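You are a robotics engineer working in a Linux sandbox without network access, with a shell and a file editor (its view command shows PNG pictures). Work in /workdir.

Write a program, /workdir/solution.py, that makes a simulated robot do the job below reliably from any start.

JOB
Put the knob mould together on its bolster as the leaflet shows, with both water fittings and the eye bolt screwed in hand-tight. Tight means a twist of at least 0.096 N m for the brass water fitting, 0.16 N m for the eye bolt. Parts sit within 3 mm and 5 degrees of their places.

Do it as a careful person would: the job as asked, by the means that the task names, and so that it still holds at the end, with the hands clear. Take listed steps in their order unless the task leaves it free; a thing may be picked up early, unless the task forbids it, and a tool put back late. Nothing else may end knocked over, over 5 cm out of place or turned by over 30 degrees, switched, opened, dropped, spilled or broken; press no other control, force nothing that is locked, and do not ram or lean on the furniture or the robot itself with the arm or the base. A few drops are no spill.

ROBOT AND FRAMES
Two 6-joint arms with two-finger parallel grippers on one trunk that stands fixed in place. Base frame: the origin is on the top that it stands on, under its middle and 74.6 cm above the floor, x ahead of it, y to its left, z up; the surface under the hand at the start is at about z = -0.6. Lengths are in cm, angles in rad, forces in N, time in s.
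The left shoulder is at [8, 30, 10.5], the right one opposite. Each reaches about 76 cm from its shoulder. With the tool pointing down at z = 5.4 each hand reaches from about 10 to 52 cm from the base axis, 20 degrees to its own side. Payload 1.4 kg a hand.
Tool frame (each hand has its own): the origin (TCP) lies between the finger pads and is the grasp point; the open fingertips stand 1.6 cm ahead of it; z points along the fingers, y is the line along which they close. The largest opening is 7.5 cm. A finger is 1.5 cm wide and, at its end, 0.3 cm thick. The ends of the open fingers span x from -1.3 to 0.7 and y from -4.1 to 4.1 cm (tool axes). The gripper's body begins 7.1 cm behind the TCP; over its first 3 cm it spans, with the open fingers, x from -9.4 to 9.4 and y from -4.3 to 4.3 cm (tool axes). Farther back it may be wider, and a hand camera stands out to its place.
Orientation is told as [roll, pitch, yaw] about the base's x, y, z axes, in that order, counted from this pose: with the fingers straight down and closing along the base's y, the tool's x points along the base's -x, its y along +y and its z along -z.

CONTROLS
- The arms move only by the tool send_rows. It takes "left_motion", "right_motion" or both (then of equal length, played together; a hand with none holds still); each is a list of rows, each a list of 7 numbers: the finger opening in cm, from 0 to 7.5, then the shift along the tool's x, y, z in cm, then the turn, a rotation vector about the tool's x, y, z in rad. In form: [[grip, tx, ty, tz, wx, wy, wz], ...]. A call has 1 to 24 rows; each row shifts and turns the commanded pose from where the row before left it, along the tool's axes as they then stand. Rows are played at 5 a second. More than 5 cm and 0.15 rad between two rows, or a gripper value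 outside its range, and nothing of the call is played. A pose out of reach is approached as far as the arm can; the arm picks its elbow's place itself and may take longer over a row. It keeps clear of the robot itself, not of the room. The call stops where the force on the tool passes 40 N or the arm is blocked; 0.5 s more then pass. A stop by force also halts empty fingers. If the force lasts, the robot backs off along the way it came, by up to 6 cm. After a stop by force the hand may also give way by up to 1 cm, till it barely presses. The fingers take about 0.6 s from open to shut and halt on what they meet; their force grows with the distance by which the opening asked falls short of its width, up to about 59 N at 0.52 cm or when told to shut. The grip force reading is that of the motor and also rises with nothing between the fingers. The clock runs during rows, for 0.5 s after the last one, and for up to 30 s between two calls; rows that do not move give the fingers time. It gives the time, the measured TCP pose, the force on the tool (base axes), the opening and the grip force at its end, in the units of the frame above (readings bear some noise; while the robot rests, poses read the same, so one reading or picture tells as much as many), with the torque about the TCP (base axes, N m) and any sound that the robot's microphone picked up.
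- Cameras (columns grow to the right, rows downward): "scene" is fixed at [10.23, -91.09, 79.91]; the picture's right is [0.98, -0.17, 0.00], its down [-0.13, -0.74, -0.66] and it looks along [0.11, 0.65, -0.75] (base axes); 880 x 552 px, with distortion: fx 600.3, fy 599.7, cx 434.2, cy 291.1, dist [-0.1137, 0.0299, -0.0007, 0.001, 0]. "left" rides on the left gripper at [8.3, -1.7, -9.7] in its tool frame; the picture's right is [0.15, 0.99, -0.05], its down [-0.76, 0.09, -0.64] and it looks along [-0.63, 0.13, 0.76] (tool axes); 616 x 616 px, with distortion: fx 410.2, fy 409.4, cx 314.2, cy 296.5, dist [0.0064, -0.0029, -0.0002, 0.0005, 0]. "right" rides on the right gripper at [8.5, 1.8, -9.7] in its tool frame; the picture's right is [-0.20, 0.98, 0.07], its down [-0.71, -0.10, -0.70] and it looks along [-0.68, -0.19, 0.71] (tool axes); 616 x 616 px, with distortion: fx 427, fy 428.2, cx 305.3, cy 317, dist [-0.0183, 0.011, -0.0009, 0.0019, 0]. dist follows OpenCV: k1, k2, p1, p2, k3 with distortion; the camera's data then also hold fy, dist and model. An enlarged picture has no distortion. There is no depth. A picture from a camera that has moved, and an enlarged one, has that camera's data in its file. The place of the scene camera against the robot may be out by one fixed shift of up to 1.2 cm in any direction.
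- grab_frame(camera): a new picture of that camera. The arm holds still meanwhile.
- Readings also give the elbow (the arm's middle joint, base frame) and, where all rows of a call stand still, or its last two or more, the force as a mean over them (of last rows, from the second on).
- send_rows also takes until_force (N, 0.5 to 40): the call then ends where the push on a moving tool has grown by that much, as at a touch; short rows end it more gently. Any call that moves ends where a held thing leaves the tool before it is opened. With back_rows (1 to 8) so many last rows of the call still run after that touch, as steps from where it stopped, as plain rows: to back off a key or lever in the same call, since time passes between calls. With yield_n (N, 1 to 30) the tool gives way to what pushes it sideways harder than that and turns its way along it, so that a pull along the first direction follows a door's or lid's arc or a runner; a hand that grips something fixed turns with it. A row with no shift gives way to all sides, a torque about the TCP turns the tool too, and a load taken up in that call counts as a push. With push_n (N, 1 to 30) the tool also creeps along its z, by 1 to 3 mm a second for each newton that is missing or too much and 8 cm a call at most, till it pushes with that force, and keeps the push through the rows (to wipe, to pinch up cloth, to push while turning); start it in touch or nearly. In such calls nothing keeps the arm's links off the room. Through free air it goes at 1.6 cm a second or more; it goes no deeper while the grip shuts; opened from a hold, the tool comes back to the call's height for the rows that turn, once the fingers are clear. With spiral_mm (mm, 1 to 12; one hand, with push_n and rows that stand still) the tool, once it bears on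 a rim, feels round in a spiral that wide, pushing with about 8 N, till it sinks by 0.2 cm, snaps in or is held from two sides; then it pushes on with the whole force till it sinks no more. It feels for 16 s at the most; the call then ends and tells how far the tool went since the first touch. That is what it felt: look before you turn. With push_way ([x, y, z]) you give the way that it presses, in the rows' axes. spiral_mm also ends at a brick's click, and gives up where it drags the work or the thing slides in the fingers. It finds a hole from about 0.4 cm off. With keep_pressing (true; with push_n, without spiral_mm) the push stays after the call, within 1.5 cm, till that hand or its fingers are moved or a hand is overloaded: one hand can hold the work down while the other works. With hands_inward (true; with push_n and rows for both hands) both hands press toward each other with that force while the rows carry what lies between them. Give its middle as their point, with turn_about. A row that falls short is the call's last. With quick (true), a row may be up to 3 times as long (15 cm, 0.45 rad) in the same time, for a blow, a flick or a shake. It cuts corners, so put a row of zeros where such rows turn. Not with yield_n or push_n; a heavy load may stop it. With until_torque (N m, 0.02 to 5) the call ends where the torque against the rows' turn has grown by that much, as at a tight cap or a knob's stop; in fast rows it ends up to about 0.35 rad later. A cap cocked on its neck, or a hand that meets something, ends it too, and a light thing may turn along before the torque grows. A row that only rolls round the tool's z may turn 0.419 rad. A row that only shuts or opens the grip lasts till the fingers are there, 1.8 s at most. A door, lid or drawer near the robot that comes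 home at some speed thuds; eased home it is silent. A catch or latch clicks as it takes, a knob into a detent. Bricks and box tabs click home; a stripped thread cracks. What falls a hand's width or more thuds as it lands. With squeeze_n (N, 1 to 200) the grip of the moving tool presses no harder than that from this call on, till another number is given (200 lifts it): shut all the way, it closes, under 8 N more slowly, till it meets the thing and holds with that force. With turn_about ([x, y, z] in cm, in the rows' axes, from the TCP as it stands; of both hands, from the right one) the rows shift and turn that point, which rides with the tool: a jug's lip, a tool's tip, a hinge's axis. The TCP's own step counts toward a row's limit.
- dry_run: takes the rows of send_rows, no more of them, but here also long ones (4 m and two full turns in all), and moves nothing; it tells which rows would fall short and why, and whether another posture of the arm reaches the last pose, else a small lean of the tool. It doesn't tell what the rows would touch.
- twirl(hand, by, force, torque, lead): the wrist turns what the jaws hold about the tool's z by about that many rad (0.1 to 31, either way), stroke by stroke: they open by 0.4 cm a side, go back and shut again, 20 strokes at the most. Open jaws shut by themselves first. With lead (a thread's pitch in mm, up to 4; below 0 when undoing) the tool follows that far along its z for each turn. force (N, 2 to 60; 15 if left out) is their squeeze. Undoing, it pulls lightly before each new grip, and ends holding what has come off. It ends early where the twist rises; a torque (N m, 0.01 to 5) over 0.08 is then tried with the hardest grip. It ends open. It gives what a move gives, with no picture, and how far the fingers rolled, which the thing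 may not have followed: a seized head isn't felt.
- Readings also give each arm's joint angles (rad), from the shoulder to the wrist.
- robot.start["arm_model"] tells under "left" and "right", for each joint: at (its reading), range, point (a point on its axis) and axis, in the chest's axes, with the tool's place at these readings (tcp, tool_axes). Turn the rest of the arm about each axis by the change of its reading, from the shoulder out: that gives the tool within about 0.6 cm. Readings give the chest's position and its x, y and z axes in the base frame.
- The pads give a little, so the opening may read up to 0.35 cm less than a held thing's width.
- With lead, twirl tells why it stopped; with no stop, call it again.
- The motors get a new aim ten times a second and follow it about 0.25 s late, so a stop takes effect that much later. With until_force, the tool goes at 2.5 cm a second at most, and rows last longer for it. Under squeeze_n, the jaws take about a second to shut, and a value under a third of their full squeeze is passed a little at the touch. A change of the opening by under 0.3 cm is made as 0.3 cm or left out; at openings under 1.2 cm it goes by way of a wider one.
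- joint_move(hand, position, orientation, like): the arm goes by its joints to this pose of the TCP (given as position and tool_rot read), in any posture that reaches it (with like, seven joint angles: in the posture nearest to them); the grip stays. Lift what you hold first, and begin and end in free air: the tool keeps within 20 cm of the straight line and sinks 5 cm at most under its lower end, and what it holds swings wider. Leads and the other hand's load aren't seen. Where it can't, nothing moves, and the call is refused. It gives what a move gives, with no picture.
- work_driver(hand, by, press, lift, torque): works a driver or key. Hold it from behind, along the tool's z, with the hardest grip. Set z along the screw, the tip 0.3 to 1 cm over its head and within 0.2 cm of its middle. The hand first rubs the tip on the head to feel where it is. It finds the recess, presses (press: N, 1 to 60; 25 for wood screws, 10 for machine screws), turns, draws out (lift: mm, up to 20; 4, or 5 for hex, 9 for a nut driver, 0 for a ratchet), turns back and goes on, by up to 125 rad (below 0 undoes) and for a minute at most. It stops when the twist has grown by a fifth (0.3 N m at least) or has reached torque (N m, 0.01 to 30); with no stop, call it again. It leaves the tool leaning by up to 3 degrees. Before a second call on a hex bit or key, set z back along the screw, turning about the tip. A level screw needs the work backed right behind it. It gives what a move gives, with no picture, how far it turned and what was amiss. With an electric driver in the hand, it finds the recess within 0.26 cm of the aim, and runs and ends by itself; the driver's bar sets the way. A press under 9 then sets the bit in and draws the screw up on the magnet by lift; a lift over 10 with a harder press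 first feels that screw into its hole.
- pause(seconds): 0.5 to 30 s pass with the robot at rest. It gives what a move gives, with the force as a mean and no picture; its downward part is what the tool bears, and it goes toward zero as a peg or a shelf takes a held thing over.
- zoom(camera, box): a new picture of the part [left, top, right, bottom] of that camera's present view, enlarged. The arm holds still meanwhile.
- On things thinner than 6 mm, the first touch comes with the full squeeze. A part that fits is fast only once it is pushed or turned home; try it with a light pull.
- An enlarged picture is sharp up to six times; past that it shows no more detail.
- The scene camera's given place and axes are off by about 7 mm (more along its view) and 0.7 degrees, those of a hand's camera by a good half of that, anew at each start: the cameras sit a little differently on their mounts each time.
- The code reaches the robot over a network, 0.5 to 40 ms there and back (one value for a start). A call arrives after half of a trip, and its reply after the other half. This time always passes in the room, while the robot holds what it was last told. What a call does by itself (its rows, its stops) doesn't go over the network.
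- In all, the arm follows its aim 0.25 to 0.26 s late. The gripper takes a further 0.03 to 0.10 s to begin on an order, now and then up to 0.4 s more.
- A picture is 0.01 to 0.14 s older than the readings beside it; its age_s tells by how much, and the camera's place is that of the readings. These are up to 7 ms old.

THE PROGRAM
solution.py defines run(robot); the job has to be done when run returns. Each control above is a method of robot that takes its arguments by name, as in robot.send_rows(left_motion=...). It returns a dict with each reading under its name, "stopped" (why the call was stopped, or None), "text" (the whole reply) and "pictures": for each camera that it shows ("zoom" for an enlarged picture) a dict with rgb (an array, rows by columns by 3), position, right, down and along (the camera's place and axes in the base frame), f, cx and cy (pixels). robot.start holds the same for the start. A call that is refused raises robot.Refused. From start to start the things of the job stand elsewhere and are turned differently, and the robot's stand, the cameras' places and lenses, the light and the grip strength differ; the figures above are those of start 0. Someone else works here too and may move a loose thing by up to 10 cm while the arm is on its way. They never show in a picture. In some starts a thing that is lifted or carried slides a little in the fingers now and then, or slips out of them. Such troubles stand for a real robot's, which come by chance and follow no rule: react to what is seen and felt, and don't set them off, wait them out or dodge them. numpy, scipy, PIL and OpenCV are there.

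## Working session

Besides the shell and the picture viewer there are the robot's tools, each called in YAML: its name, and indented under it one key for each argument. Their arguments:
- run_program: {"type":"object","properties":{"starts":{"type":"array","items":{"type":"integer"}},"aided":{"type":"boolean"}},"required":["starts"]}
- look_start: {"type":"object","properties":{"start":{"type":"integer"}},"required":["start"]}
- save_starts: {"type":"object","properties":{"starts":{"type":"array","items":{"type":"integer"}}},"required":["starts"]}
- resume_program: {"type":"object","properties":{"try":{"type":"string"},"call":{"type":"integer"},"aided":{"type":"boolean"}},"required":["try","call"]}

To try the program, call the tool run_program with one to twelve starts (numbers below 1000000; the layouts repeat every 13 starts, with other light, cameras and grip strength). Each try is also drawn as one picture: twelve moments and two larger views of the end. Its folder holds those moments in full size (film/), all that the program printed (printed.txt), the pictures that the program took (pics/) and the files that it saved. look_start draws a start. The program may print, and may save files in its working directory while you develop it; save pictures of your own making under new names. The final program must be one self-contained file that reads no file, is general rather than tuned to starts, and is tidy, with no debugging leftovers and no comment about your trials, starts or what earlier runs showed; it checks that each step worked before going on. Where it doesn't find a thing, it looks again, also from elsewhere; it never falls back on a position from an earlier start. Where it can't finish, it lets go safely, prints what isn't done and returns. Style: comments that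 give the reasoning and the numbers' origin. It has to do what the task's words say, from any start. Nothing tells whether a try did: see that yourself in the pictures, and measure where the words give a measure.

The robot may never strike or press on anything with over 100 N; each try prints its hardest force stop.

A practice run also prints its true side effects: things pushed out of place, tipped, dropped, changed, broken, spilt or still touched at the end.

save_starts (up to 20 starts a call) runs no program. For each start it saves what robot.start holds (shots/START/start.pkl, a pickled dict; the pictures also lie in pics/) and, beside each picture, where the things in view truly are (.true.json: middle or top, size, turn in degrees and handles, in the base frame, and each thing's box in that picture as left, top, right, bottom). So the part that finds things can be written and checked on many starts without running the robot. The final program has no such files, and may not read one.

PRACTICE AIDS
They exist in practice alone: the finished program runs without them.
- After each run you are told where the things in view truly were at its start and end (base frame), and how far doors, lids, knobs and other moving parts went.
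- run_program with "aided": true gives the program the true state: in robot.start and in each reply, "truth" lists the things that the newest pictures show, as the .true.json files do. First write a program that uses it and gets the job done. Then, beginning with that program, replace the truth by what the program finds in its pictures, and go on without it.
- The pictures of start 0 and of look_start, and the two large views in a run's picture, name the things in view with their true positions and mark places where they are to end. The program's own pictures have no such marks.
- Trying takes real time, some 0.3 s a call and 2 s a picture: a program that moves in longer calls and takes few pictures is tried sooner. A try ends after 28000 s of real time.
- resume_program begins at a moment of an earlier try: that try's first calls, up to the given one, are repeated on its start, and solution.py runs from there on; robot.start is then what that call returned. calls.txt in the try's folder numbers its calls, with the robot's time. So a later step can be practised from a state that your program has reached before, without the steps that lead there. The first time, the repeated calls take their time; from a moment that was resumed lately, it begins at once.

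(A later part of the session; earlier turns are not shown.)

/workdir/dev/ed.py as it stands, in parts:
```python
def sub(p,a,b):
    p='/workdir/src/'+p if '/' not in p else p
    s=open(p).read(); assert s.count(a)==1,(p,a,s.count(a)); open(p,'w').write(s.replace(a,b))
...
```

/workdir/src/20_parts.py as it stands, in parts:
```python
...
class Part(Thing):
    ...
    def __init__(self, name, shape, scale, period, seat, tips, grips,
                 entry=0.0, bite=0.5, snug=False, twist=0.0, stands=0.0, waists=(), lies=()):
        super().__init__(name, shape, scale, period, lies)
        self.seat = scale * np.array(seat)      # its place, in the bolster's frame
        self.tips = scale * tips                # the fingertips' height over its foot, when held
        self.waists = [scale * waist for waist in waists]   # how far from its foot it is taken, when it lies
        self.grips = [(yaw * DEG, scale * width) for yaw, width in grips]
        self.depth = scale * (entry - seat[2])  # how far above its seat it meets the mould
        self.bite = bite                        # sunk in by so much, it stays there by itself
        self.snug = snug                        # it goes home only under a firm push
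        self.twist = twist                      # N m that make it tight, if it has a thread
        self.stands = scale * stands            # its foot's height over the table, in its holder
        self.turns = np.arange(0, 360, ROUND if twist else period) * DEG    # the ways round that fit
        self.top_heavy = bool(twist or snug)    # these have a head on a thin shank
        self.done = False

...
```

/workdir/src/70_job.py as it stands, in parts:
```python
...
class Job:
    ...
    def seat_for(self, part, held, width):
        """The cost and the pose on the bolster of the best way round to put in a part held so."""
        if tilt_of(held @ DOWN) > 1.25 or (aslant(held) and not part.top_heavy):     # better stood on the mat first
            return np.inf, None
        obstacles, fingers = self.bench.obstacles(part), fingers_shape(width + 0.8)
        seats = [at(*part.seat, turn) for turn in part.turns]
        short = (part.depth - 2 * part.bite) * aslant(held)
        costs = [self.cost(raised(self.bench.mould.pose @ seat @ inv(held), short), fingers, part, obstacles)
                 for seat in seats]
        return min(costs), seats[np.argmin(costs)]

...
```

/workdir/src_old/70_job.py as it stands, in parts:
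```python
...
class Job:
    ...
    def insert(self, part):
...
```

```bash
cd /workdir; cat src/30_view.py src/40_kin.py src/50_arm.py; cat dev/p1.py; cat dev/mk.sh
```

```text
# ---------------------------------------------------------------------------------- pictures

class View:
    """A picture with its lens, and the pose (eye) from which it was taken."""

    def __init__(self, picture, eye, hand=()):
        # The slight blur takes the edge off the cameras' grain.
        self.image = cv2.GaussianBlur(picture["rgb"].astype(np.float32), (0, 0), 0.6)
        self.size = np.array(self.image.shape[1::-1])
        self.focal = np.array([picture["f"], picture.get("fy", picture["f"])])
        self.centre = np.array([picture["cx"], picture["cy"]])
        self.dist = np.array(picture.get("dist", np.zeros(5)), float)
        self.eye = eye
        self.hand = list(hand)      # (shape, pose in the camera's frame) of what rides along
        self.fresh = np.ones(self.image.shape[:2], np.uint8)    # 1 where its edges count
        self.fields = {}

    def project(self, points):
        local = carry(inv(self.eye), points)
        depth = np.maximum(local[..., 2], 0.1)
        x, y = local[..., 0] / depth, local[..., 1] / depth
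        k1, k2, p1, p2, k3 = self.dist
        r = np.minimum(x * x + y * y, 2.0)
        bent = [x * k + 2 * p1 * x * y + p2 * (r + 2 * x * x), y * k + p1 * (r + 2 * y * y) + 2 * p2 * x * y]
        return np.stack(bent, -1) * self.focal + self.centre

    def inside(self, pixels):
        return ((pixels > 3) & (pixels < self.size - 4)).all(-1)

    def sample(self, layer, pixels):
        column, row = np.moveaxis(np.clip(pixels.round(), 0, self.size - 1).astype(int), -1, 0)
        return layer[row, column]

    def pixels_per_cm(self, point):
        return self.focal[0] / max(carry(inv(self.eye), point)[2], 3.0)

    def shows(self, points, others=()):
        """Which points lie in the picture, hidden neither by the hand nor by the other things."""
        clear = self.inside(self.project(points))
        for shape, frame in [(s, self.eye @ f) for s, f in self.hand] + list(others):
            back = inv(frame)
            clear[clear] = ~shape.hides(carry(back, points[clear]), carry(back, self.eye[:3, 3]), margin=0.08)
        return clear

    def edges_of(self, shape, frame, others=()):
        edges = shape.seen_from(carry(inv(frame), self.eye[:3, 3]))
        return edges[self.shows(carry(frame, edges[:, :3]), others)]

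    def across(self, edges, frame):
        """Where these edge points fall in the picture, and the direction across each edge."""
        pixels = self.project(carry(frame, edges[:, :3]))
        along = unit(self.project(carry(frame, edges[:, :3] + 0.01 * edges[:, 3:])) - pixels)
        return pixels, along[:, ::-1] * (1, -1)

    def nearest_edges(self, pixels, normals, reach):
        """How far along each normal the picture has an edge, and how clear it is (0 to 1)."""
        span = np.ceil(reach) + 1.5
        steps = np.arange(-span, span + 0.01, 0.5)
        profile = 0
        for aside in (-1.5, 0.0, 1.5):
            line = pixels + aside * normals[:, ::-1] * (1, -1)
            spots = (line[:, None] + steps[None, :, None] * normals[:, None]).astype(np.float32)
            profile = profile + cv2.remap(self.image, spots[..., 0], spots[..., 1], cv2.INTER_CUBIC,
                                          borderMode=cv2.BORDER_REPLICATE) / 3
        slope = np.sqrt(((profile[:, 2:] - profile[:, :-2]) ** 2).mean(-1))
        a, b, c = slope[:, :-2], slope[:, 1:-1], slope[:, 2:]
        steps = steps[2:-2]
        # Grain makes slopes of up to 2 grey levels a pixel; one of 10 is a plain edge.
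        merit = np.where((b >= a) & (b > c) & (b > 2.0), np.sqrt(b) * np.exp(-(steps / reach) ** 2), 0)
        pick = np.arange(len(merit)), merit.argmax(1)
        a, b, c, found = a[pick], b[pick], c[pick], merit[pick] * self.sample(self.fresh, pixels) > 0
        offset = steps[pick[1]] + 0.25 * (a - c) / np.minimum(a - 2 * b + c, -1e-6)
        return np.where(found, offset, 0), np.where(found, np.clip((b - 1.5) / 8.5, 0, 1), 0)

    def edge_field(self, slop):
        """A coarse map for each of 12 directions: how surely (in percent) an edge runs so within slop pixels."""
        slop = 2 ** (round(2 * np.log2(max(slop, 2))) / 2)
        if slop not in self.fields:
            shrink = min(1, 4 / slop)
            image = cv2.resize(self.image, None, fx=shrink, fy=shrink, interpolation=cv2.INTER_AREA)
            image, span = cv2.GaussianBlur(image, (0, 0), 0.2 * slop * shrink), slop * shrink
            gx, gy = (cv2.Sobel(image, -1, *order, scale=1 / 8) for order in ((1, 0), (0, 1)))
            slope = np.sqrt(((gx + 1j * gy) ** 2).mean(-1))     # squared, as an edge may be dark on either side
            thin = cv2.Canny(np.int16(10 * slope.real), np.int16(10 * slope.imag), 15, 30, L2gradient=True) > 0
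            normal, layers = np.angle(slope), []
            for direction in range(12):
                others = ~thin | (np.abs(wrap(normal - direction * PI / 12, PI)) > 0.3)
                near = np.exp(-(cv2.distanceTransform(np.uint8(others), cv2.DIST_L2, 3).clip(0, 3 * span) / span) ** 2)
                near -= 0.9 * cv2.blur(near, (int(14 * span),) * 2)     # amid clutter, an edge says little
                layers.append(np.int8(100 * cv2.resize(near, None, fx=1.5 / span, fy=1.5 / span)))
            self.fields[slop] = np.array(layers) * (cv2.resize(self.fresh, layers[0].shape[::-1]) > 0)
        return self.fields[slop]

    def likeness(self, edges, frame, shifts, slop):
        """How well the picture shows these edges, within slop cm, for each shift of their pose."""
        edges = edges[::len(edges) // 100 + 1]
        field = self.edge_field(slop * self.pixels_per_cm(frame[:3, 3]))
        directions = np.round(np.angle(self.across(edges, frame)[1] @ (1, 1j)) * 12 / PI).astype(int) % 12
        pixels = self.project(carry(frame, edges[:, :3]) + shifts[:, None])
        column, row = np.moveaxis((np.clip((pixels + 0.5) / self.size, 0, 0.999) * field.shape[:0:-1]).astype(int), -1, 0)
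        return (field[directions, row, column] * self.inside(pixels)).sum(1) / (100 * max(len(edges), 1))

    def on_mat(self, points):
        """Which points show the green of the bench's mat, under any of the cameras' colour casts."""
        red, green, blue = self.sample(self.image, self.project(points)).T
        return (green > 1.2 * red) & (green > 0.95 * blue)

    def compare(self, old, spared):
        """Lets only those edges count that lie where the picture differs from an old one from the
        same place, or within the outline of the spared points."""
        greys = [cv2.createCLAHE(2).apply(view.image.mean(-1).astype(np.uint8)) for view in (self, old)]
        flow = cv2.DISOpticalFlow_create(cv2.DISOPTICAL_FLOW_PRESET_MEDIUM).calc(*greys, None)
        was = cv2.remap(old.image, np.indices(self.size, np.float32).T + flow, None, cv2.INTER_LINEAR,
                        borderMode=cv2.BORDER_REPLICATE)
        now, was = (np.log(cv2.GaussianBlur(image, (0, 0), 1) + 20) for image in (self.image, was))
        was += np.median(now - was)     # the exposure wanders
        small = np.ones((3, 3))
        changed = np.maximum(now - cv2.dilate(was, small), cv2.erode(was, small) - now).max(-1) > 0.13
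        self.fresh = cv2.dilate(cv2.erode(changed.astype(np.uint8), small), np.ones((17, 17)))
        cv2.fillConvexPoly(self.fresh, cv2.convexHull(self.project(spared).astype(np.int32)), 1)


TINY = 1e-4
TINY_STEPS = [from_six(step) for step in TINY * np.eye(6)]


def fit(views, shape, guess, spread, reach, others=()):
    """Lays a shape's edges on those in the pictures.

    spread: how far the guess may be off, as six numbers in the shape's own axes.
    reach: how far (cm) from the guess the edges are sought at first; it then shrinks to a pixel,
    or to the third of a millimetre to which the shapes are known.
    Gives the pose, the share of the visible edge points that found an edge, and their number.
    """
    frame, stiffness = guess, 1 / np.maximum(spread, 1e-5) ** 2
    finest = max(0.035, 1.3 / max(view.pixels_per_cm(guess[:3, 3]) for view in views))
    rounds = max(0, int(np.ceil(np.log(reach / finest) / np.log(1.5))))
    seen_at, share, count = None, 0.0, 0
    for span in [reach] + [reach / 1.5 ** n for n in range(rounds)] + [finest] * 3:
        if seen_at is None or norm(gap(seen_at, frame) * (1, 1, 1, 4, 4, 4)) > 0.1:
            seen_at, seen = frame, [view.edges_of(shape, frame, others) for view in views]
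        count = sum(len(edges) for edges in seen)
        if count < 12:
            return frame, 0.0, count
        slopes, offsets, clarity, widths = [], [], [], []
        for view, edges in zip(views, seen):
            if len(edges):
                pixels, normals = view.across(edges, frame)
                width = max(1.3, span * view.pixels_per_cm(frame[:3, 3]))
                offset, clear = view.nearest_edges(pixels, normals, width)
                moved = np.array([carry(frame @ step, edges[:, :3]) for step in TINY_STEPS])
                slopes.append(((view.project(moved) - pixels) * normals).sum(-1).T / TINY)
                offsets.append(offset)
                clarity.append(clear)
                widths.append(np.full(len(edges), width))
        slopes, offsets, clarity, widths = (np.concatenate(a) for a in (slopes, offsets, clarity, widths))
        strayed, step = to_six(inv(guess) @ frame), np.zeros(6)
        for _ in range(5):          # reweighted least squares, so that foreign edges drop out
            agree = clarity / (1 + ((offsets - slopes @ step) / (0.45 * widths)) ** 2) ** 2
            weighted = slopes.T * agree / widths ** 2
            step = np.linalg.solve(weighted @ slopes + np.diag(stiffness), weighted @ offsets - stiffness * strayed)
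        frame, share = frame @ from_six(step), agree.mean()
    return frame, share, count


def best(fits):
    """The fit that explains the most edges."""
    return max(fits, key=lambda found: found[1] * np.sqrt(found[2]))


def track(view, shape, guess, shifts, spread, others=(), reach=0.25):
    """As fit, for a shape that may also stand at any of these shifts from the guess."""
    scores = view.likeness(view.edges_of(shape, guess, others), guess, shifts, 0.1)
    starts = [np.zeros(3)]
    for _ in range(3):
        scores[norm(shifts - starts[-1]) < 0.25] = -1
        starts.append(shifts[scores.argmax()])
    return best(fit([view], shape, at(*start) @ guess, spread, reach, others) for start in starts)


def top_view(view, z, middle, half, cell):
    """The picture redrawn as a map of the level plane at height z, and where that map is valid."""
    ticks = np.arange(-half, half + cell / 2, cell)
    x, y = np.meshgrid(middle[0] + ticks, middle[1] + ticks)
    points = np.stack([x, y, np.full_like(x, z)], -1)
    pixels = view.project(points).astype(np.float32)
    valid = view.shows(points[::2, ::2].reshape(-1, 3)).reshape(points[::2, ::2].shape[:2])
    valid = cv2.erode(cv2.resize(valid.astype(np.uint8), x.shape), np.ones((3, 3))) > 0
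    smooth = cv2.GaussianBlur(view.image, (0, 0), 1.2)
    return cv2.remap(smooth, pixels[..., 0], pixels[..., 1], cv2.INTER_LINEAR), valid, points


def outline_matches(view, shape, z, yaws, count):
    """The best few level poses at height z for a flat-topped shape, by its top edges' directions."""
    cell = 0.25
    middle = view.eye[:2, 3] + 14 * unit(view.eye[:2, 2])
    image, valid, points = top_view(view, z, middle, 24, cell)
    gx, gy = cv2.Sobel(image, -1, 1, 0), cv2.Sobel(image, -1, 0, 1)
    # Doubled angles, as an edge may be dark on either side; every plain edge counts the same.
    field = np.array([(gx * gx - gy * gy).mean(-1), (2 * gx * gy).mean(-1)])
    field *= valid / (np.hypot(*field) + 30.0 ** 2)
    field = [cv2.GaussianBlur(layer, (0, 0), 1.0) for layer in field]
    edges = shape.edges[(np.abs(shape.edges[:, 2]) < 0.01) & (np.abs(shape.edges[:, 5]) < 0.01)]
    half = int(norm(edges[:, :2]).max() / cell) + 2
    scores = []
    for yaw in yaws:
        spots = np.round(carry(at(yaw=yaw), edges[:, :3])[:, :2] / cell).astype(int) + half
        angle = 2 * (np.arctan2(edges[:, 4], edges[:, 3]) + yaw) + PI
        score = 0
        for layer, part in zip(field, (np.cos(angle), np.sin(angle))):
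            kernel = np.zeros((2 * half + 1,) * 2, np.float32)
            np.add.at(kernel, (spots[:, 1], spots[:, 0]), part)
            score = score + cv2.filter2D(layer, -1, kernel, borderType=cv2.BORDER_CONSTANT)
        scores.append(score)
    scores, found = np.array(scores), []
    for _ in range(count):
        k, row, column = np.unravel_index(scores.argmax(), scores.shape)
        found.append(at(*points[row, column], yaws[k]))
        scores[max(k - 3, 0):k + 4, max(row - 5, 0):row + 6, max(column - 5, 0):column + 6] = -np.inf
    return found


# -------------------------------------------------------------------------------- kinematics

JOINTS = [0, 1, 3, 4, 5, 6]         # the third of the seven listed joints is fixed


class Kinematics:
    """The arm as its motors read it, and as it truly stands.

    The two differ by a zero error in each joint, a small shift of the hand and a tilt of the arm's
    foot.  These 6 + 6 + 2 errors are found anew at each start (Bench.calibrate).
    """

    def __init__(self, start):
        model = start["arm_model"]["right"]
        chest = np.array([0, 0, start["chest position"][2]])
        self.zero = np.array(model["at"])[JOINTS]
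        self.limits = np.array(model["range"])[JOINTS]
        self.limits[0, 1] = 1.4     # swung farther to the left, the arm meets the trunk
        self.points = np.array(model["point"])[JOINTS] + chest
        self.axes = unit(np.array(model["axis"])[JOINTS])
        self.tool = pose(np.array(model["tcp"]) + chest,
                         Rotation.from_matrix(np.array(model["tool_axes"]).T).as_rotvec())
        self.foot = self.points[0, :2]
        self.middle = np.array([0.2, 0.1, 1.8, 1.2, PI / 2, 0.0])   # hand down, at half reach
        self.errors = np.zeros(14)

    def forward(self, joints, true=True):
        return self.chain(joints, true)[0]

    def chain(self, joints, true):
        """The tool's pose, and how it moves with each joint."""
        errors = self.errors * true
        frame, axes, points = pose(turn=(*errors[12:], 0)), [], []
        for axis, point, angle in zip(self.axes, self.points, joints + errors[:6] - self.zero):
            axes.append(frame[:3, :3] @ axis)
            points.append(carry(frame, point))
            link = pose(turn=axis * angle)
            link[:3, 3] = point - link[:3, :3] @ point
            frame = frame @ link
        frame = frame @ self.tool @ from_six(errors[6:12])
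        return frame, np.c_[np.cross(axes, frame[:3, 3] - np.array(points)), axes].T

    def radius(self, point):
        return norm(point[:2] - self.foot)

    def bearing(self, point):
        return np.arctan2(point[1] - self.foot[1], point[0] - self.foot[0])

    def polar(self, radius, bearing, z):
        return np.r_[self.foot + radius * np.array([np.cos(bearing), np.sin(bearing)]), z]

    def inverse(self, frame, true=True, near=None):
        """The joints for this tool pose, or None beyond the arm's length."""
        if near is None:
            bearing = self.bearing(frame[:3, 3])
            near = np.r_[bearing, self.middle[1:5], wrap(bearing - yaw_of(frame))]
        joints = np.array(near, float)
        for _ in range(25):
            now, slopes = self.chain(joints, true)
            miss = gap(now, frame)
            if np.abs(miss).max() < 1e-4:
                return joints
            step = np.linalg.lstsq(slopes, miss, rcond=1e-6)[0]
            joints += step * min(1, 0.4 / np.abs(step).max())
        return None

    def slack(self, joints):
        """How far the joints are from the nearest end of a range, or the hand (in dm) from the
        column that the arm stands on."""
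        if joints is None:
            return -1.0
        # By the robot's dry runs, it keeps the camera and the hand's sides 7.5 cm off that column's axis.
        points = carry(self.forward(joints, False),
                       [(9, 1.8, -11), (0, 5.3, -7.5), (0, -5.3, -7.5), (-4.4, 4.7, -9), (-4.4, -4.7, -9)])
        room = np.hypot(norm(points[:, :2] - self.foot), np.maximum(points[:, 2] - 12.6, 0)).min() - 7.5
        return min((joints - self.limits[:, 0]).min(), (self.limits[:, 1] - joints).min(), room / 10)

    def reaches(self, frame, slack=0.03):
        return self.slack(self.inverse(frame)) > slack


# --------------------------------------------------------------------------------------- arm

WIDE = 7.5                          # the fingers' largest opening
MOST_LEAD = np.array([0.8, 0.8, 1.2, 0.04, 0.04, 0.04])     # friction and load hold the tool back by less


def camera_pose(picture):
    axes = np.array([picture["right"], picture["down"], picture["along"]]).T
    return pose(picture["position"], Rotation.from_matrix(axes).as_rotvec())


class Arm:
    """The right arm with its camera.  All poses are true ones, as far as Kinematics knows them."""

    def __init__(self, robot):
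        self.robot = robot
        self.kin = Kinematics(robot.start)
        self.note(robot.start)
        self.aim = self.joints      # the commanded joints; the soft arm trails them
        self.grip = WIDE
        self.cramped = False        # the robot's own body has stopped the last move
        self.lens = View(robot.start["pictures"]["right"], np.eye(4))
        self.told_mount = inv(self.kin.forward(self.joints, False)) @ camera_pose(robot.start["pictures"]["right"])
        self.mount = self.told_mount

    def note(self, reply):
        read = pose(reply["right_position"], Rotation.from_euler("xyz", reply["right_tool_rot"]).as_rotvec()) @ DOWN
        coarse = np.array(reply["right_joint angles"])[JOINTS]
        fine = self.kin.inverse(read, False, coarse)        # the pose is told with more digits
        self.joints = coarse if fine is None else fine
        self.opening, self.squeeze = reply["right_opening"], reply["right_gripper_force"]
        self.force, self.torque = np.array(reply["right_force"]), np.array(reply["right_torque"])

    @property
    def tool(self):
        return self.kin.forward(self.joints)

    @property
    def aimed(self):
        return self.kin.forward(self.aim)

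    def play(self, path, **options):
        """Sends the arm through a list of joint angles, a row each.  Tells whether a torque ended it."""
        for first in range(0, len(path), 24):
            piece = list(path[first:first + 24])
            frames = [self.kin.forward(joints, False) for joints in [self.aim] + piece]
            rows = [[float(self.grip), *to_six(inv(a) @ b).tolist()] for a, b in zip(frames, frames[1:])]
            reply = self.robot.send_rows(right_motion=rows, **options)
            self.note(reply)
            stopped = reply["stopped"] or ("out of reach" if "out of reach" in reply["text"] else None)
            self.cramped = "robot's body" in reply["text"]
            self.aim = self.joints if stopped else piece[-1]        # a stop resets the command
            if stopped and "torque" not in stopped:
                raise Trouble(stopped)
            if stopped:
                return True
            if self.grip and len(piece) > 5:    # the sum of the rows drifts off the command; a free move shows it
                self.aim = 0.75 * self.aim + 0.25 * self.joints
        return False

    def wait(self, seconds):
        self.note(self.robot.pause(seconds=seconds))

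    def within_reach(self, frame):
        """That pose, leant outward as far as the wrist needs to get there."""
        bearing = self.kin.bearing(frame[:3, 3])
        for lean in np.arange(0, 1.0, 0.05):
            leant = nudged(frame, np.r_[0, 0, 0, lean * np.sin(bearing), -lean * np.cos(bearing), 0])
            if self.kin.reaches(leant, 0.01):
                return leant
        raise Trouble("the arm does not reach there")

    def solve(self, frames):
        path = [self.aim]
        for frame in frames:
            joints = self.kin.inverse(frame, near=path[-1])
            if self.kin.slack(joints) < min(0, self.kin.slack(self.aim)):
                raise Trouble("the arm does not reach there")
            rows = int(norm(gap(self.kin.forward(path[-1]), frame)[3:]) / 0.14) + 1     # a row may turn by 0.15
            path.extend(np.linspace(path[-1], joints, rows + 1)[1:])
        return path[1:]

    def slide(self, target, step=1.5, **options):
        """Takes the command there in a straight line, by at most step a row."""
        start = self.aimed
        way = gap(start, target)
        count = int(max(norm(way[:3]) / step, norm(way[3:]) / 0.12)) + 1
        self.play(self.solve([nudged(start, way * (n + 1) / count) for n in range(count)]), **options)

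    def rise(self, height, step=0.7):
        self.slide(self.within_reach(raised(self.aimed, height)), step)

    def rolled(self, angle):
        """The command, turned clockwise about the upright through the tool."""
        return at(*self.tool[:3, 3], -angle) @ at(*-self.tool[:3, 3]) @ self.aimed

    def roll_room(self, way):
        """How far the hand can still turn clockwise (way 1) or back (way -1)."""
        angle, joints = -0.04, self.aim
        while self.kin.slack(joints) > min(0.03, self.kin.slack(self.aim) - 0.001):
            angle += 0.04
            joints = self.kin.inverse(self.rolled(way * (angle + 0.04)), near=joints)
        return angle

    def roll(self, angle, pitch=0.0, **options):
        angles = np.linspace(0, angle, int(abs(angle) / 0.12) + 2)[1:]
        return self.play(self.solve([raised(self.rolled(a), -pitch * a / (2 * PI)) for a in angles]), **options)

    def swing(self, target):
        """Takes the command there in an arc round the arm's foot.  The hand turns as it would with
        all joints going evenly, so the wrist stays in its range."""
        kin, end = self.kin, self.kin.inverse(target)
        if kin.slack(end) < 0:
            raise Trouble("the arm does not reach there")
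        spots = [(kin.radius(point), kin.bearing(point), point[2]) for point in (self.aimed[:3, 3], target[:3, 3])]
        count = int(max(norm(gap(self.aimed, target)[:3]) / 2.7, np.abs(end - self.aim).max() / 0.12)) + 2
        frames = [kin.forward(joints) for joints in np.linspace(self.aim, end, count)]
        for frame, spot in zip(frames, np.linspace(*spots, count)):
            frame[:3, 3] = kin.polar(*spot)
        self.play(self.solve([self.within_reach(frame) for frame in frames[1:]]))

    def settle(self, target, within=0.04, tries=7):
        """Moves the command on till the tool itself is there: the joints stick and trail it.
        Tells whether it got there; else something is in its way."""
        for _ in range(tries):
            miss = gap(self.tool, target)
            if norm(miss[:2]) < within and abs(miss[2]) < 1.5 * within and norm(miss[3:]) < 0.2 * within:
                break
            lead = np.clip(gap(target, self.aimed) + 0.9 * miss, -MOST_LEAD, MOST_LEAD)
            self.slide(nudged(target, lead))
        return norm(gap(self.tool, target)[:3]) < 0.35

    def fingers(self, opening, **options):
        self.grip = min(opening, WIDE)
        self.play([self.aim] * 2, **options)

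    def hand(self):
        """What hides part of every picture."""
        return [(shape, inv(self.mount)) for shape in (fingers_shape(self.opening), BODY)]

    def look(self, around=None, radius=0.0):
        """A picture of the hand's camera; with around, an enlarged one of the ball about that point."""
        if around is None:
            picture = self.robot.grab_frame(camera="right")["pictures"]["right"]
        else:
            self.lens.eye = self.tool @ self.mount
            half = np.clip(radius * self.lens.pixels_per_cm(around), 55, self.lens.size.min() / 2)
            middle = np.clip(self.lens.project(around), half, self.lens.size - half)
            box = np.r_[middle - half, middle + half].astype(int).tolist()
            picture = self.robot.zoom(camera="right", box=box)["pictures"]["zoom"]
        joints = self.kin.inverse(camera_pose(picture) @ inv(self.told_mount), False, self.joints)
        self.joints = self.joints if joints is None else joints
        view = View(picture, self.tool @ self.mount, self.hand())
        view.joints = self.joints
        return view



from g0 import *
import time
run=sys.argv[1]; L=load_log(run,1); rs=np.random.RandomState(1); N=int(sys.argv[2])
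for i,f in enumerate(sorted(glob.glob(f'/workdir/runs/{run}/s[0-9]*.pkl'))):
    if sys.argv[3:] and str(i) not in sys.argv[3:]: continue
    b=setup(run,L,int(f[-8:-4])); j=Job.__new__(Job); j.arm=b.arm; j.kin=b.kin; j.bench=b; j.shunned=[]; p=b.parts[i]; out=[]; t0=time.time()
    for k in range(N if p.waists else 1):
        if k:
            while True:
                s=b.kin.polar(rs.uniform(20,45),rs.uniform(-1,1),b.table)
                if norm(np.vstack([b.obstacles(p),b.cells[~b.mat]])[:,:2]-s[:2]).min()>4: break
            p.pose=at(*s,rs.uniform(0,2*PI))@p.rests[-1 if k==1 and 'sprue' in p.name or k==4 and 'round' in p.name else 1]; p.fallen=True
        o=''
        for it in range(4):
            try: g,w=j.grasp_for(p)
            except Trouble: o+='X'; break
            c,seat=j.seat_for(p,inv(g),w); o+='g%.2f'%tilt_of(g@DOWN)+('!' if j.cost(p.pose@g,fingers_shape(opening_for(p,w)),p,b.obstacles(p))>50 else '')
            if c<HOPELESS: o+=' c%.0f'%c; break
            j.held=inv(g); j.arm.opening=w; p.pose=j.spot_for(p); c=b.kin.radius(p.pose[:3,3]); o+=' %s%.0f '%('UP' if tilt_of(p.pose)<.5 else 'LAY',c)
        out.append(o)
    print(p.name[:8],'%.0fs'%(time.time()-t0),' | '.join(out),flush=True)
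#!/bin/bash
# mk.sh [RUN CALL] [extra files]: dev solution
cd /workdir; cat src/*.py dev/hook.py > solution.py
if [ -n "$1" ] && [ "$1" != - ]; then printf "resume_from('/workdir/runs/%s/s%04d.pkl')\n" $1 $2 >> solution.py; fi
shift; shift; for f in "$@"; do echo "$f" >> solution.py; done
python -c "import ast;ast.parse(open('/workdir/solution.py').read())"
```

```bash
cd /workdir; python - <<'E'
import sys; sys.path.insert(0,'dev')
from ed import *
sub('20_parts.py',"        self.top_heavy = bool(twist or snug)    # these have a head on a thin shank\n","        self.slim = stands > 0                  # it comes in a holder, as it hardly stands by itself\n")
sub('70_job.py',"not part.top_heavy):     # better","not part.slim):     # better")
E
grep -n top_heavy src/*; cd dev; nproc; (timeout 560 python p1.py 030_start33 5 5 6 > /tmp/p1a.txt 2>&1 &) ; (timeout 560 python p1.py 030_start35 5 8 > /tmp/p1b.txt 2>&1 &); timeout 560 python p1.py 030_start35 5 3 4 5 6; cat /tmp/p1a.txt /tmp/p1b.txt
```

```text
2
round co 38s g0.00 c0 | g1.57 LAY36 g1.01 UP40 g0.00 c0 | g0.84 UP40 g0.00 c0 | g1.01 UP40 g0.00 c0 | g3.09 LAY36 g2.24 LAY33 g1.57 LAY42 g0.84 UP36 
oblong c 19s g0.00 c1 | g1.57 LAY42 g0.84 UP32 g0.00 c1 | g0.84 UP32 g0.00 c1 | g1.56 LAY31 g0.96 UP40 g0.20 c0 | g0.96 UP40 g0.20 c0
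thick pi 22s g0.00 c0 | g1.21 c4 | g1.57 LAY39 g1.21 c4 | g1.81 LAY34 g1.21 c4 | g1.76 LAY34 g1.21 c4
thin pil 33s g0.00 c0 | g1.91! LAY34 g1.21 c3 | g2.01 LAY37 g1.56 LAY34 g1.21 c3 | g1.56 LAY34 g1.21 c3 | g2.01! LAY37 g1.56 LAY34 g1.21 c3
thick pi 26s g0.00 c0 | g1.57 LAY43 g0.84 c1 | g1.21 c3 | g1.57 LAY43 g0.84 c1 | g0.84 c0
thin pil 22s g0.00 c0 | g1.57 LAY43 g0.89 c1 | g0.84 c0 | g1.64 LAY43 g0.84 c0 | g0.74 c0
sprue bu 34s g0.00 c0 | g3.14 LAY40 g2.51 LAY38 g1.57 LAY38 g0.94 c0 | g1.21 c0 | g1.56 LAY35 g1.21 c0 | g2.26 LAY35 g1.21 c0
```

```bash
cd /workdir; cat dev/hook.py; ls runs | tail -20
```

```text
# ---- dev hook
import pickle, json, os, time, traceback, builtins
np.set_printoptions(precision=3,suppress=True,linewidth=200)
LOG=open('dev.txt','w',buffering=1); TAP=[None]; STREAM=open('log.pkl','wb')
def log(*a): builtins.print('%4d'%(TAP[0].n if TAP[0] else 0),*a,file=LOG)
def print(*a): log('PRINT',*a); builtins.print(*a)
def short(r): return [l for l in r['text'].split('\n') if l and not l.startswith(('left_','right_','right joints','chest','clock','truth','stops so far'))]
class Tap:
    def __init__(s,robot):
        s.r=robot; s.start=robot.start; s.Refused=robot.Refused; s.log=[]; s.n=0; s.rec('start',{},robot.start); TAP[0]=s
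    def rec(s,name,k,r):
        d=dict(r); d['pictures']={c:{a:(v if a!='rgb' else cv2.imencode('.png',v)[1]) for a,v in p.items()} for c,p in r.get('pictures',{}).items()}
        d['call']=name; d['args']=k; pickle.dump(d,STREAM); STREAM.flush(); s.log=s.log[-40:]+[dict(d,pictures=0)]; s.last=s.log[-1]
    def __getattr__(s,name):
        def f(**k):
            flush(); r=getattr(s.r,name)(**k); s.n+=1; s.rec(name,k,r)
            if name not in('zoom','grab_frame') and short(r): log('   [%s]'%name,short(r))
            return r
        return f
    def save(s): flush(); pickle.dump(FITLOG,open('fits.pkl','wb'))
def drawv(v,items,others=()):
    im=np.clip(v.image[:,:,::-1]*1.2,0,255).astype(np.uint8).copy()
    for sh,T in items:
        for u in v.project(carry(T,v.edges_of(sh,T,others)[:,:3])):
            cv2.circle(im,tuple(np.round(u*8).astype(int).tolist()),9,(255,0,255),-1,cv2.LINE_AA,3)
    return im[::-1,::-1]
FITS=[]; FITLOG=[]; _fit=fit; CTX=['']; NAME=['']; PART=[None]
def fit(views,shape,guess,spread,reach,others=()):
    r=_fit(views,shape,guess,spread,reach,others)
    if CTX[-1] in('refind','regard','refind_mould','gauge_in_seat') and not(PART[0].twin and shape is PART[0].twin.shape): FITS.append((r,views[0],shape,others,CTX[-1]))
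    return r
def top(): return max(FITS,key=lambda f:f[0][1]*f[0][2]**.5)
def flush():
    if FITS:
        r,v,sh,o,c=top(); FITS.clear()
        cv2.imwrite('d%04d_%s.jpg'%(TAP[0].n,c),drawv(v,[(sh,r[0])],o)); FITLOG.append(dict(n=TAP[0].n,ctx=c,name=NAME[0],eye=v.eye,T=r[0],share=r[1],mount=JOB[0].arm.mount,opening=JOB[0].arm.opening,scale=JOB[0].bench.scale))
def share(): return 'share %.2f/%d'%top()[0][1:] if FITS else ''
JOB=[None]
def around(cls,name,before=None,after=None):
    f=getattr(cls,name)
    def g(s,*a,**k):
        CTX.append(name); b=before(s,*a) if before else None
        try: r=f(s,*a,**k)
        except Trouble as e: log('!!',name,e); raise
        finally: CTX.pop()
        if after: after(s,b,r,*a)
        return r
    setattr(cls,name,g)
def truth(name):
    key={'IN':'brass','OUT':'brass'}.get(name.split()[0],name.split()[0]); T=TAP[0].last.get('truth') or []
    b=[t for t in T if t['name']=='mould bolster']
    if b:
        b=b[0]; B=inv(at(*b['centre'][:2],b['foot_top_z'][1],b['yaw']*DEG)); s=(b['size'][0]+b['size'][1])/32
        return [(carry(B,(*t['centre'][:2],t['foot_top_z'][0]))/s,round(t['yaw']-b['yaw']),t['tilt']) for t in T if key in t['name']]
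def _init(s,*a): JOB[0]=s
around(Job,'__init__',_init)
def snap(s):
    b=s.bench; a=s.arm
    pickle.dump(dict(errors=s.kin.errors,mount=a.mount,aim=a.aim,grip=a.grip,scale=b.scale,table=b.table,mould=(b.mould.pose,b.mould.shape.__dict__),mat=b.mat,covered=b.covered,strangers=b.strangers,
      parts=[(p.pose,p.done) for p in b.parts],holders=[h.pose for h in b.holders]),open('s%04d.pkl'%TAP[0].n,'wb'))
def _m(s,p): NAME[0]=p.name; PART[0]=p; snap(s); log('=====',p.name,'clock',[d['clock'] for d in TAP[0].log if 'clock' in d][-1],'cpu %.0f'%time.process_time())
around(Job,'mount',_m,lambda s,b,r,p:log('DONE',p.name,to_six(inv(s.bench.mould.pose@at(*p.seat))@p.pose),truth(p.name)))
for n in('take','lift','start','push_home','screw','tighten','lower','let_go','set_down','back_off','travel','withdraw'): around(Job,n,lambda s,*a:log('--',CTX[-1]))
around(Job,'grasp_for',None,lambda s,b,r,p,*a:log('grasp',s.kin.inverse(p.pose@r[0]),'lean %.2f'%(PI-tilt_of(r[0])),r[1]))
around(Job,'grip',None,lambda s,b,r,p,w,*a:log('grip',r,s.arm.opening,'%.2f'%w,s.arm.squeeze))
around(Job,'regard',lambda s:s.held,lambda s,b,r:log('regard',gap(b,s.held),share(),'op',s.arm.opening))
around(Bench,'refind',lambda s,p,*a:p.pose,lambda s,b,r,p,*a:log('refind',r,gap(b,p.pose),share()))
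around(Bench,'refind_mould',lambda s:s.mould.pose,lambda s,b,r:log('mould',gap(b,s.mould.pose),share()))
around(Bench,'gauge_in_seat',None,lambda s,b,r,p:log('gauge',r,'%.2f'%s.proud(p),share()))
around(Bench,'calibrate',None,lambda s,b,r:log('scale',s.scale,s.kin.errors,to_six(s.mould.pose)))
around(Bench,'survey',None,lambda s,b,r:pickle.dump(([(v.image.astype(np.float16),v.joints) for v in s.views[:8]],[t.home for t in s.parts]),open('views.pkl','wb')))
around(Bench,'candidates',None,lambda s,b,r,t,*a:'locate' in CTX and log('cands',[(*carry(f,t.middle).round(1).tolist(),round(tilt_of(f)/DEG)) for f in r[:1]],len(r),true_pose(t.name) if len(a)>3 else ''))
def true_pose(name):
    key={'IN':'brass','OUT':'brass'}.get(name.split()[0],name.split()[0]); T=[t for d in TAP[0].log[-20:] for t in d.get('truth') or []]; B=[t for t in T if t['name']=='mould bolster']
    if B:
        B=B[-1]; X=JOB[0].bench.mould.pose@inv(at(*B['centre'][:2],B['foot_top_z'][1],B['yaw']*DEG)); return {(*carry(X,t['centre']).round(1).tolist(),t['tilt']) for t in T if key in t['name']}
around(Bench,'search',None,lambda s,b,r,t,*a:log('search',t.name,r and to_six(t.pose)))
around(Bench,'locate',lambda s,t:log('LOCATE',t.name))
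def _p(s,b,r,*a):
    j=JOB[0]
    if j.load and CTX[-1] in('start','screw','tighten','lower'):
        log('    at',to_six(inv(j.bench.mould.pose@at(*j.load.seat))@s.tool@j.held),'lead',gap(s.tool,s.aimed),'F',s.force,'M',s.torque[2],s.opening,r or '')
    elif CTX[-1]=='lift': log('    lift %.2f lead %.2f F %.0f'%(s.tool[2,3],gap(s.tool,s.aimed)[2],s.force[2]),s.opening)
around(Arm,'play',None,_p); around(Arm,'wait',None,_p)
_run=run
def run(robot):
    tap=Tap(robot)
    try: _run(tap)
    except Exception as e: log(traceback.format_exc()); print("CRASH",e)
    finally: tap.save()
def resume_from(path):
    d=pickle.load(open(path,'rb'))
    def survey(b):
        a=b.arm; a.kin.errors=d['errors']; a.mount=d['mount']; a.aim=d['aim']; a.grip=d['grip']; b.scale=d['scale']; b.table=d['table']; b.cells[:,2]=b.table
        b.mould=Thing('bolster',bolster_shape(),b.scale,360); b.mould.pose=b.bolster=b.mould.home=d['mould'][0]; b.mould.shape.__dict__.update(d['mould'][1]); b.mat,b.covered,b.strangers=d['mat'],d['covered'],d['strangers']
        b.parts,b.holders=make_kit(b.scale)
        for p,q in zip(b.parts,d['parts']): p.pose,p.done=q
        for h,q in zip(b.holders,d['holders']): h.pose=q
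        for t in b.parts+b.holders+[b.mould]: t.lost=False
        V,homes=pickle.load(open(os.path.dirname(path)+'/views.pkl','rb')); b.views=[type('V',(),dict(image=i.astype(np.float32),joints=j)) for i,j in V]
        for p,h in zip(b.parts,homes): p.home=h
    Bench.survey=survey; m=Job.mount; Job.mount=lambda s,p:p.done or m(s,p)
    i=Arm.__init__; st=pickle.load(open(os.path.dirname(path)+'/log.pkl','rb')); st=st[0] if isinstance(st,list) else st
    def init(a,robot):
        now=robot.start; robot.start=dict(st,pictures={c:dict(p,rgb=cv2.imdecode(p['rgb'],1)) for c,p in st['pictures'].items()}); i(a,robot); a.note(robot.pause(seconds=.5))
    Arm.__init__=init
def drop_test(names=None,quick=True,seed=0,upto=14):
    left={}; play=Arm.play
    def p(a,path,**k):
        j=JOB[0]
        if j.load and 'travel' in CTX and (names is None or j.load.name.split()[0] in names):
            n=left.setdefault(j.load.name,np.random.RandomState(seed+int(j.bench.scale*1e6)+len(left)).randint(1,upto))
            left[j.load.name]=n-len(path)
            if 0<n<=len(path):
                play(a,list(path[:n])); a.grip=min(a.opening+.5,7.5); play(a,[a.aim]*2); a.grip=0; play(a,[a.aim]*3); log('DROP at',a.tool[:3,3]); raise Trouble('test drop')
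        return play(a,path,**k)
    Arm.play=p; m=Job.mount
    began=[0]
    for cls,n in((Job,'take'),(Bench,'locate'),(Job,'start')):
        def budget(s,*a):
            if TAP[0].n-began[0]>330: raise Lost('budget')
        f=getattr(cls,n); setattr(cls,n,lambda s,*a,f=f:budget(s) or f(s,*a))
    def mount(s,part):
        began[0]=TAP[0].n
        try: m(s,part)
        except Trouble as e:
            builtins.print('FAILED',e); log('FAILED',e)
            with suppress(Trouble):
                if s.load: s.set_down()
            s.load=None
    Job.mount=mount
    global print
    def print(*a):
        log('PRINT',*a)
    if quick:
        def screw(s,part):
            s.arm.roll(max(s.arm.roll_room(1)-.1,0),PITCH,until_torque=.08,squeeze_n=15); s.follow(); part.seat[2]+=s.bench.proud(part)
        Job.screw=screw
026_start20
027_start1
027_start4
027_start7
027_start9
028_start100
028_start101
028_start102
028_start103
028_start104
028_start105
029_start26
029_start27
029_start28
029_start30
030_start29
030_start31
030_start33
030_start35
030_start37
```

```bash
cd /workdir; cp -r src /tmp/src_031; dev/mk.sh - - "drop_test(['round','oblong','thin','sprue','locating'],upto=7,seed=3)"; df -h /workdir | tail -1
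```

```text
/dev/vda        252G   13G   69G  16% /
```

run_program:
  starts: [32,34,36,38]
  aided: true

```text
start 32: the program ran to its end; ended at 3093 s after 1555 calls; force stops 2, the hardest at 41 N; side effects: none; picture: runs/031_start32/film.png
truly, at the start (base frame, cm): thick guide pillar middle [19.3, -4.7, 3.2], turned -87.0 degrees; thin guide pillar middle [25.6, -4.4, 2.8], turned -87.0 degrees; round knob core middle [35.2, 0.4, 1.5], turned -141.0 degrees; oblong cap core middle [29.9, 3.3, 1.5], turned 5.0 degrees; cavity plate middle [20.3, -43.6, 1.0], turned -78.0 degrees; sprue bush middle [29.4, -35.8, 2.2], turned -87.0 degrees; locating ring middle [38.5, -42.5, 0.2], turned -73.0 degrees; brass water fitting middle [25.3, 1.8, 2.1], turned -87.0 degrees; brass water fitting middle [19.0, 1.5, 2.1], turned -87.0 degrees; eye bolt middle [29.7, -41.6, 4.3], turned -87.0 degrees; crate middle [35.1, 34.2, 3.0], turned 4.0 degrees; mould bolster middle [31.6, -18.9, 1.4], turned -60.0 degrees; crate middle [64.5, 31.5, 6.0], turned -89.0 degrees; leaflet middle [57.5, -9.9, 12.4], turned -70.0 degrees; crate middle [39.6, -67.6, 3.0], turned -12.0 degrees
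truly, at the end (base frame, cm): thick guide pillar middle [28.6, -13.7, 4.2], turned -48.0 degrees; thin guide pillar middle [27.4, -9.3, 0.2], turned 121.0 degrees; cavity plate middle [31.6, -18.9, 4.7], turned -60.0 degrees; locating ring middle [31.6, -18.9, 6.8], turned 8.0 degrees; brass water fitting middle [29.5, -26.1, 4.4], turned 67.0 degrees; brass water fitting middle [24.3, -17.1, 4.4], turned 151.0 degrees; eye bolt middle [36.3, -16.2, 5.5], turned 84.0 degrees; crate middle [35.1, 34.2, 3.0], turned 4.0 degrees; mould bolster middle [31.6, -18.9, 1.4], turned -60.0 degrees; crate middle [64.5, 31.5, 6.0], turned -89.0 degrees; leaflet middle [57.5, -9.9, 12.4], turned -70.0 degrees
FAILED the thin pillar could not be seated
FAILED budget

start 34: the program ran to its end; ended at 1740 s after 1000 calls; force stops 0; side effects: none; picture: runs/031_start34/film.png
truly, at the start (base frame, cm): 
truly, at the end (base frame, cm):

start 36: the program ran to its end; ended at 1642 s after 1002 calls; force stops 0; side effects: none; picture: runs/031_start36/film.png
truly, at the start (base frame, cm): thick guide pillar middle [24.1, -5.4, 3.5], turned -84.0 degrees; thin guide pillar middle [30.2, -4.7, 3.1], turned -84.0 degrees; round knob core middle [44.5, 4.1, 1.8], turned -64.0 degrees; oblong cap core middle [42.4, -1.6, 1.8], turned 43.0 degrees; cavity plate middle [19.5, -42.7, 1.3], turned -101.0 degrees; sprue bush middle [35.9, -35.9, 2.5], turned -84.0 degrees; locating ring middle [32.3, -51.6, 0.6], turned -92.0 degrees; brass water fitting middle [29.5, 1.3, 2.3], turned -84.0 degrees; brass water fitting middle [23.5, 0.7, 2.3], turned -84.0 degrees; eye bolt middle [36.5, -41.6, 4.5], turned -84.0 degrees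; crate middle [37.4, 36.7, 3.6], turned 3.0 degrees; crate middle [67.5, 29.1, 5.9], turned -84.0 degrees; crate middle [46.4, -71.5, 3.6], turned -22.0 degrees; mould bolster middle [34.5, -22.5, 1.7], turned -88.0 degrees
truly, at the end (base frame, cm): thick guide pillar middle [34.3, -16.6, 4.5], turned -55.0 degrees; thin guide pillar middle [34.3, -11.9, 0.6], turned -66.0 degrees; cavity plate middle [34.5, -22.5, 4.9], turned -88.0 degrees; sprue bush middle [34.5, -22.5, 5.8], turned -72.0 degrees; locating ring middle [34.5, -22.5, 7.0], turned -174.0 degrees; brass water fitting middle [29.4, -27.8, 4.7], turned 130.0 degrees; brass water fitting middle [29.0, -17.7, 4.8], turned 155.0 degrees; eye bolt middle [39.8, -22.3, 5.8], turned -99.0 degrees; crate middle [37.4, 36.7, 3.6], turned 3.0 degrees; mould bolster middle [34.5, -22.5, 1.7], turned -88.0 degrees; crate middle [67.5, 29.1, 5.9], turned -84.0 degrees; leaflet middle [59.9, -25.6, 12.3], turned -77.0 degrees
FAILED the thin pillar could not be seated

start 38: the program ran to its end; ended at 1719 s after 999 calls; force stops 0; side effects: none; picture: runs/031_start38/film.png
truly, at the start (base frame, cm): thick guide pillar middle [19.1, -9.7, 2.8], turned -92.0 degrees; thin guide pillar middle [24.9, -9.9, 2.5], turned -92.0 degrees; round knob core middle [32.8, -6.3, 1.3], turned -97.0 degrees; oblong cap core middle [32.5, -13.2, 1.3], turned 39.0 degrees; cavity plate middle [11.5, -49.0, 0.8], turned -73.0 degrees; sprue bush middle [26.5, -41.8, 1.9], turned -92.0 degrees; locating ring middle [34.0, -54.5, 0.1], turned -82.0 degrees; brass water fitting middle [25.1, -4.1, 1.8], turned -92.0 degrees; brass water fitting middle [19.3, -3.9, 1.8], turned -92.0 degrees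; eye bolt middle [26.3, -47.3, 3.8], turned -92.0 degrees; crate middle [38.5, 29.6, 3.2], turned -4.0 degrees; crate middle [31.6, -76.6, 3.2], turned 9.0 degrees; crate middle [66.8, 22.5, 5.6], turned -104.0 degrees; mould bolster middle [26.9, -26.7, 1.1], turned -98.0 degrees
truly, at the end (base frame, cm): thick guide pillar middle [27.7, -21.1, 3.8], turned -124.0 degrees; thin guide pillar middle [26.1, -32.2, 3.4], turned -39.0 degrees; cavity plate middle [26.9, -26.7, 4.2], turned -98.0 degrees; sprue bush middle [26.9, -26.7, 5.0], turned 53.0 degrees; locating ring middle [26.9, -26.7, 6.2], turned 13.0 degrees; brass water fitting middle [21.2, -30.7, 4.0], turned 56.0 degrees; brass water fitting middle [22.6, -21.1, 4.0], turned 88.0 degrees; eye bolt middle [31.9, -27.4, 4.9], turned -110.0 degrees; crate middle [38.5, 29.6, 3.2], turned -4.0 degrees; mould bolster middle [26.9, -26.7, 1.1], turned -98.0 degrees; crate middle [66.8, 22.5, 5.6], turned -104.0 degrees; leaflet middle [55.4, -17.0, 12.4], turned -78.0 degrees
```

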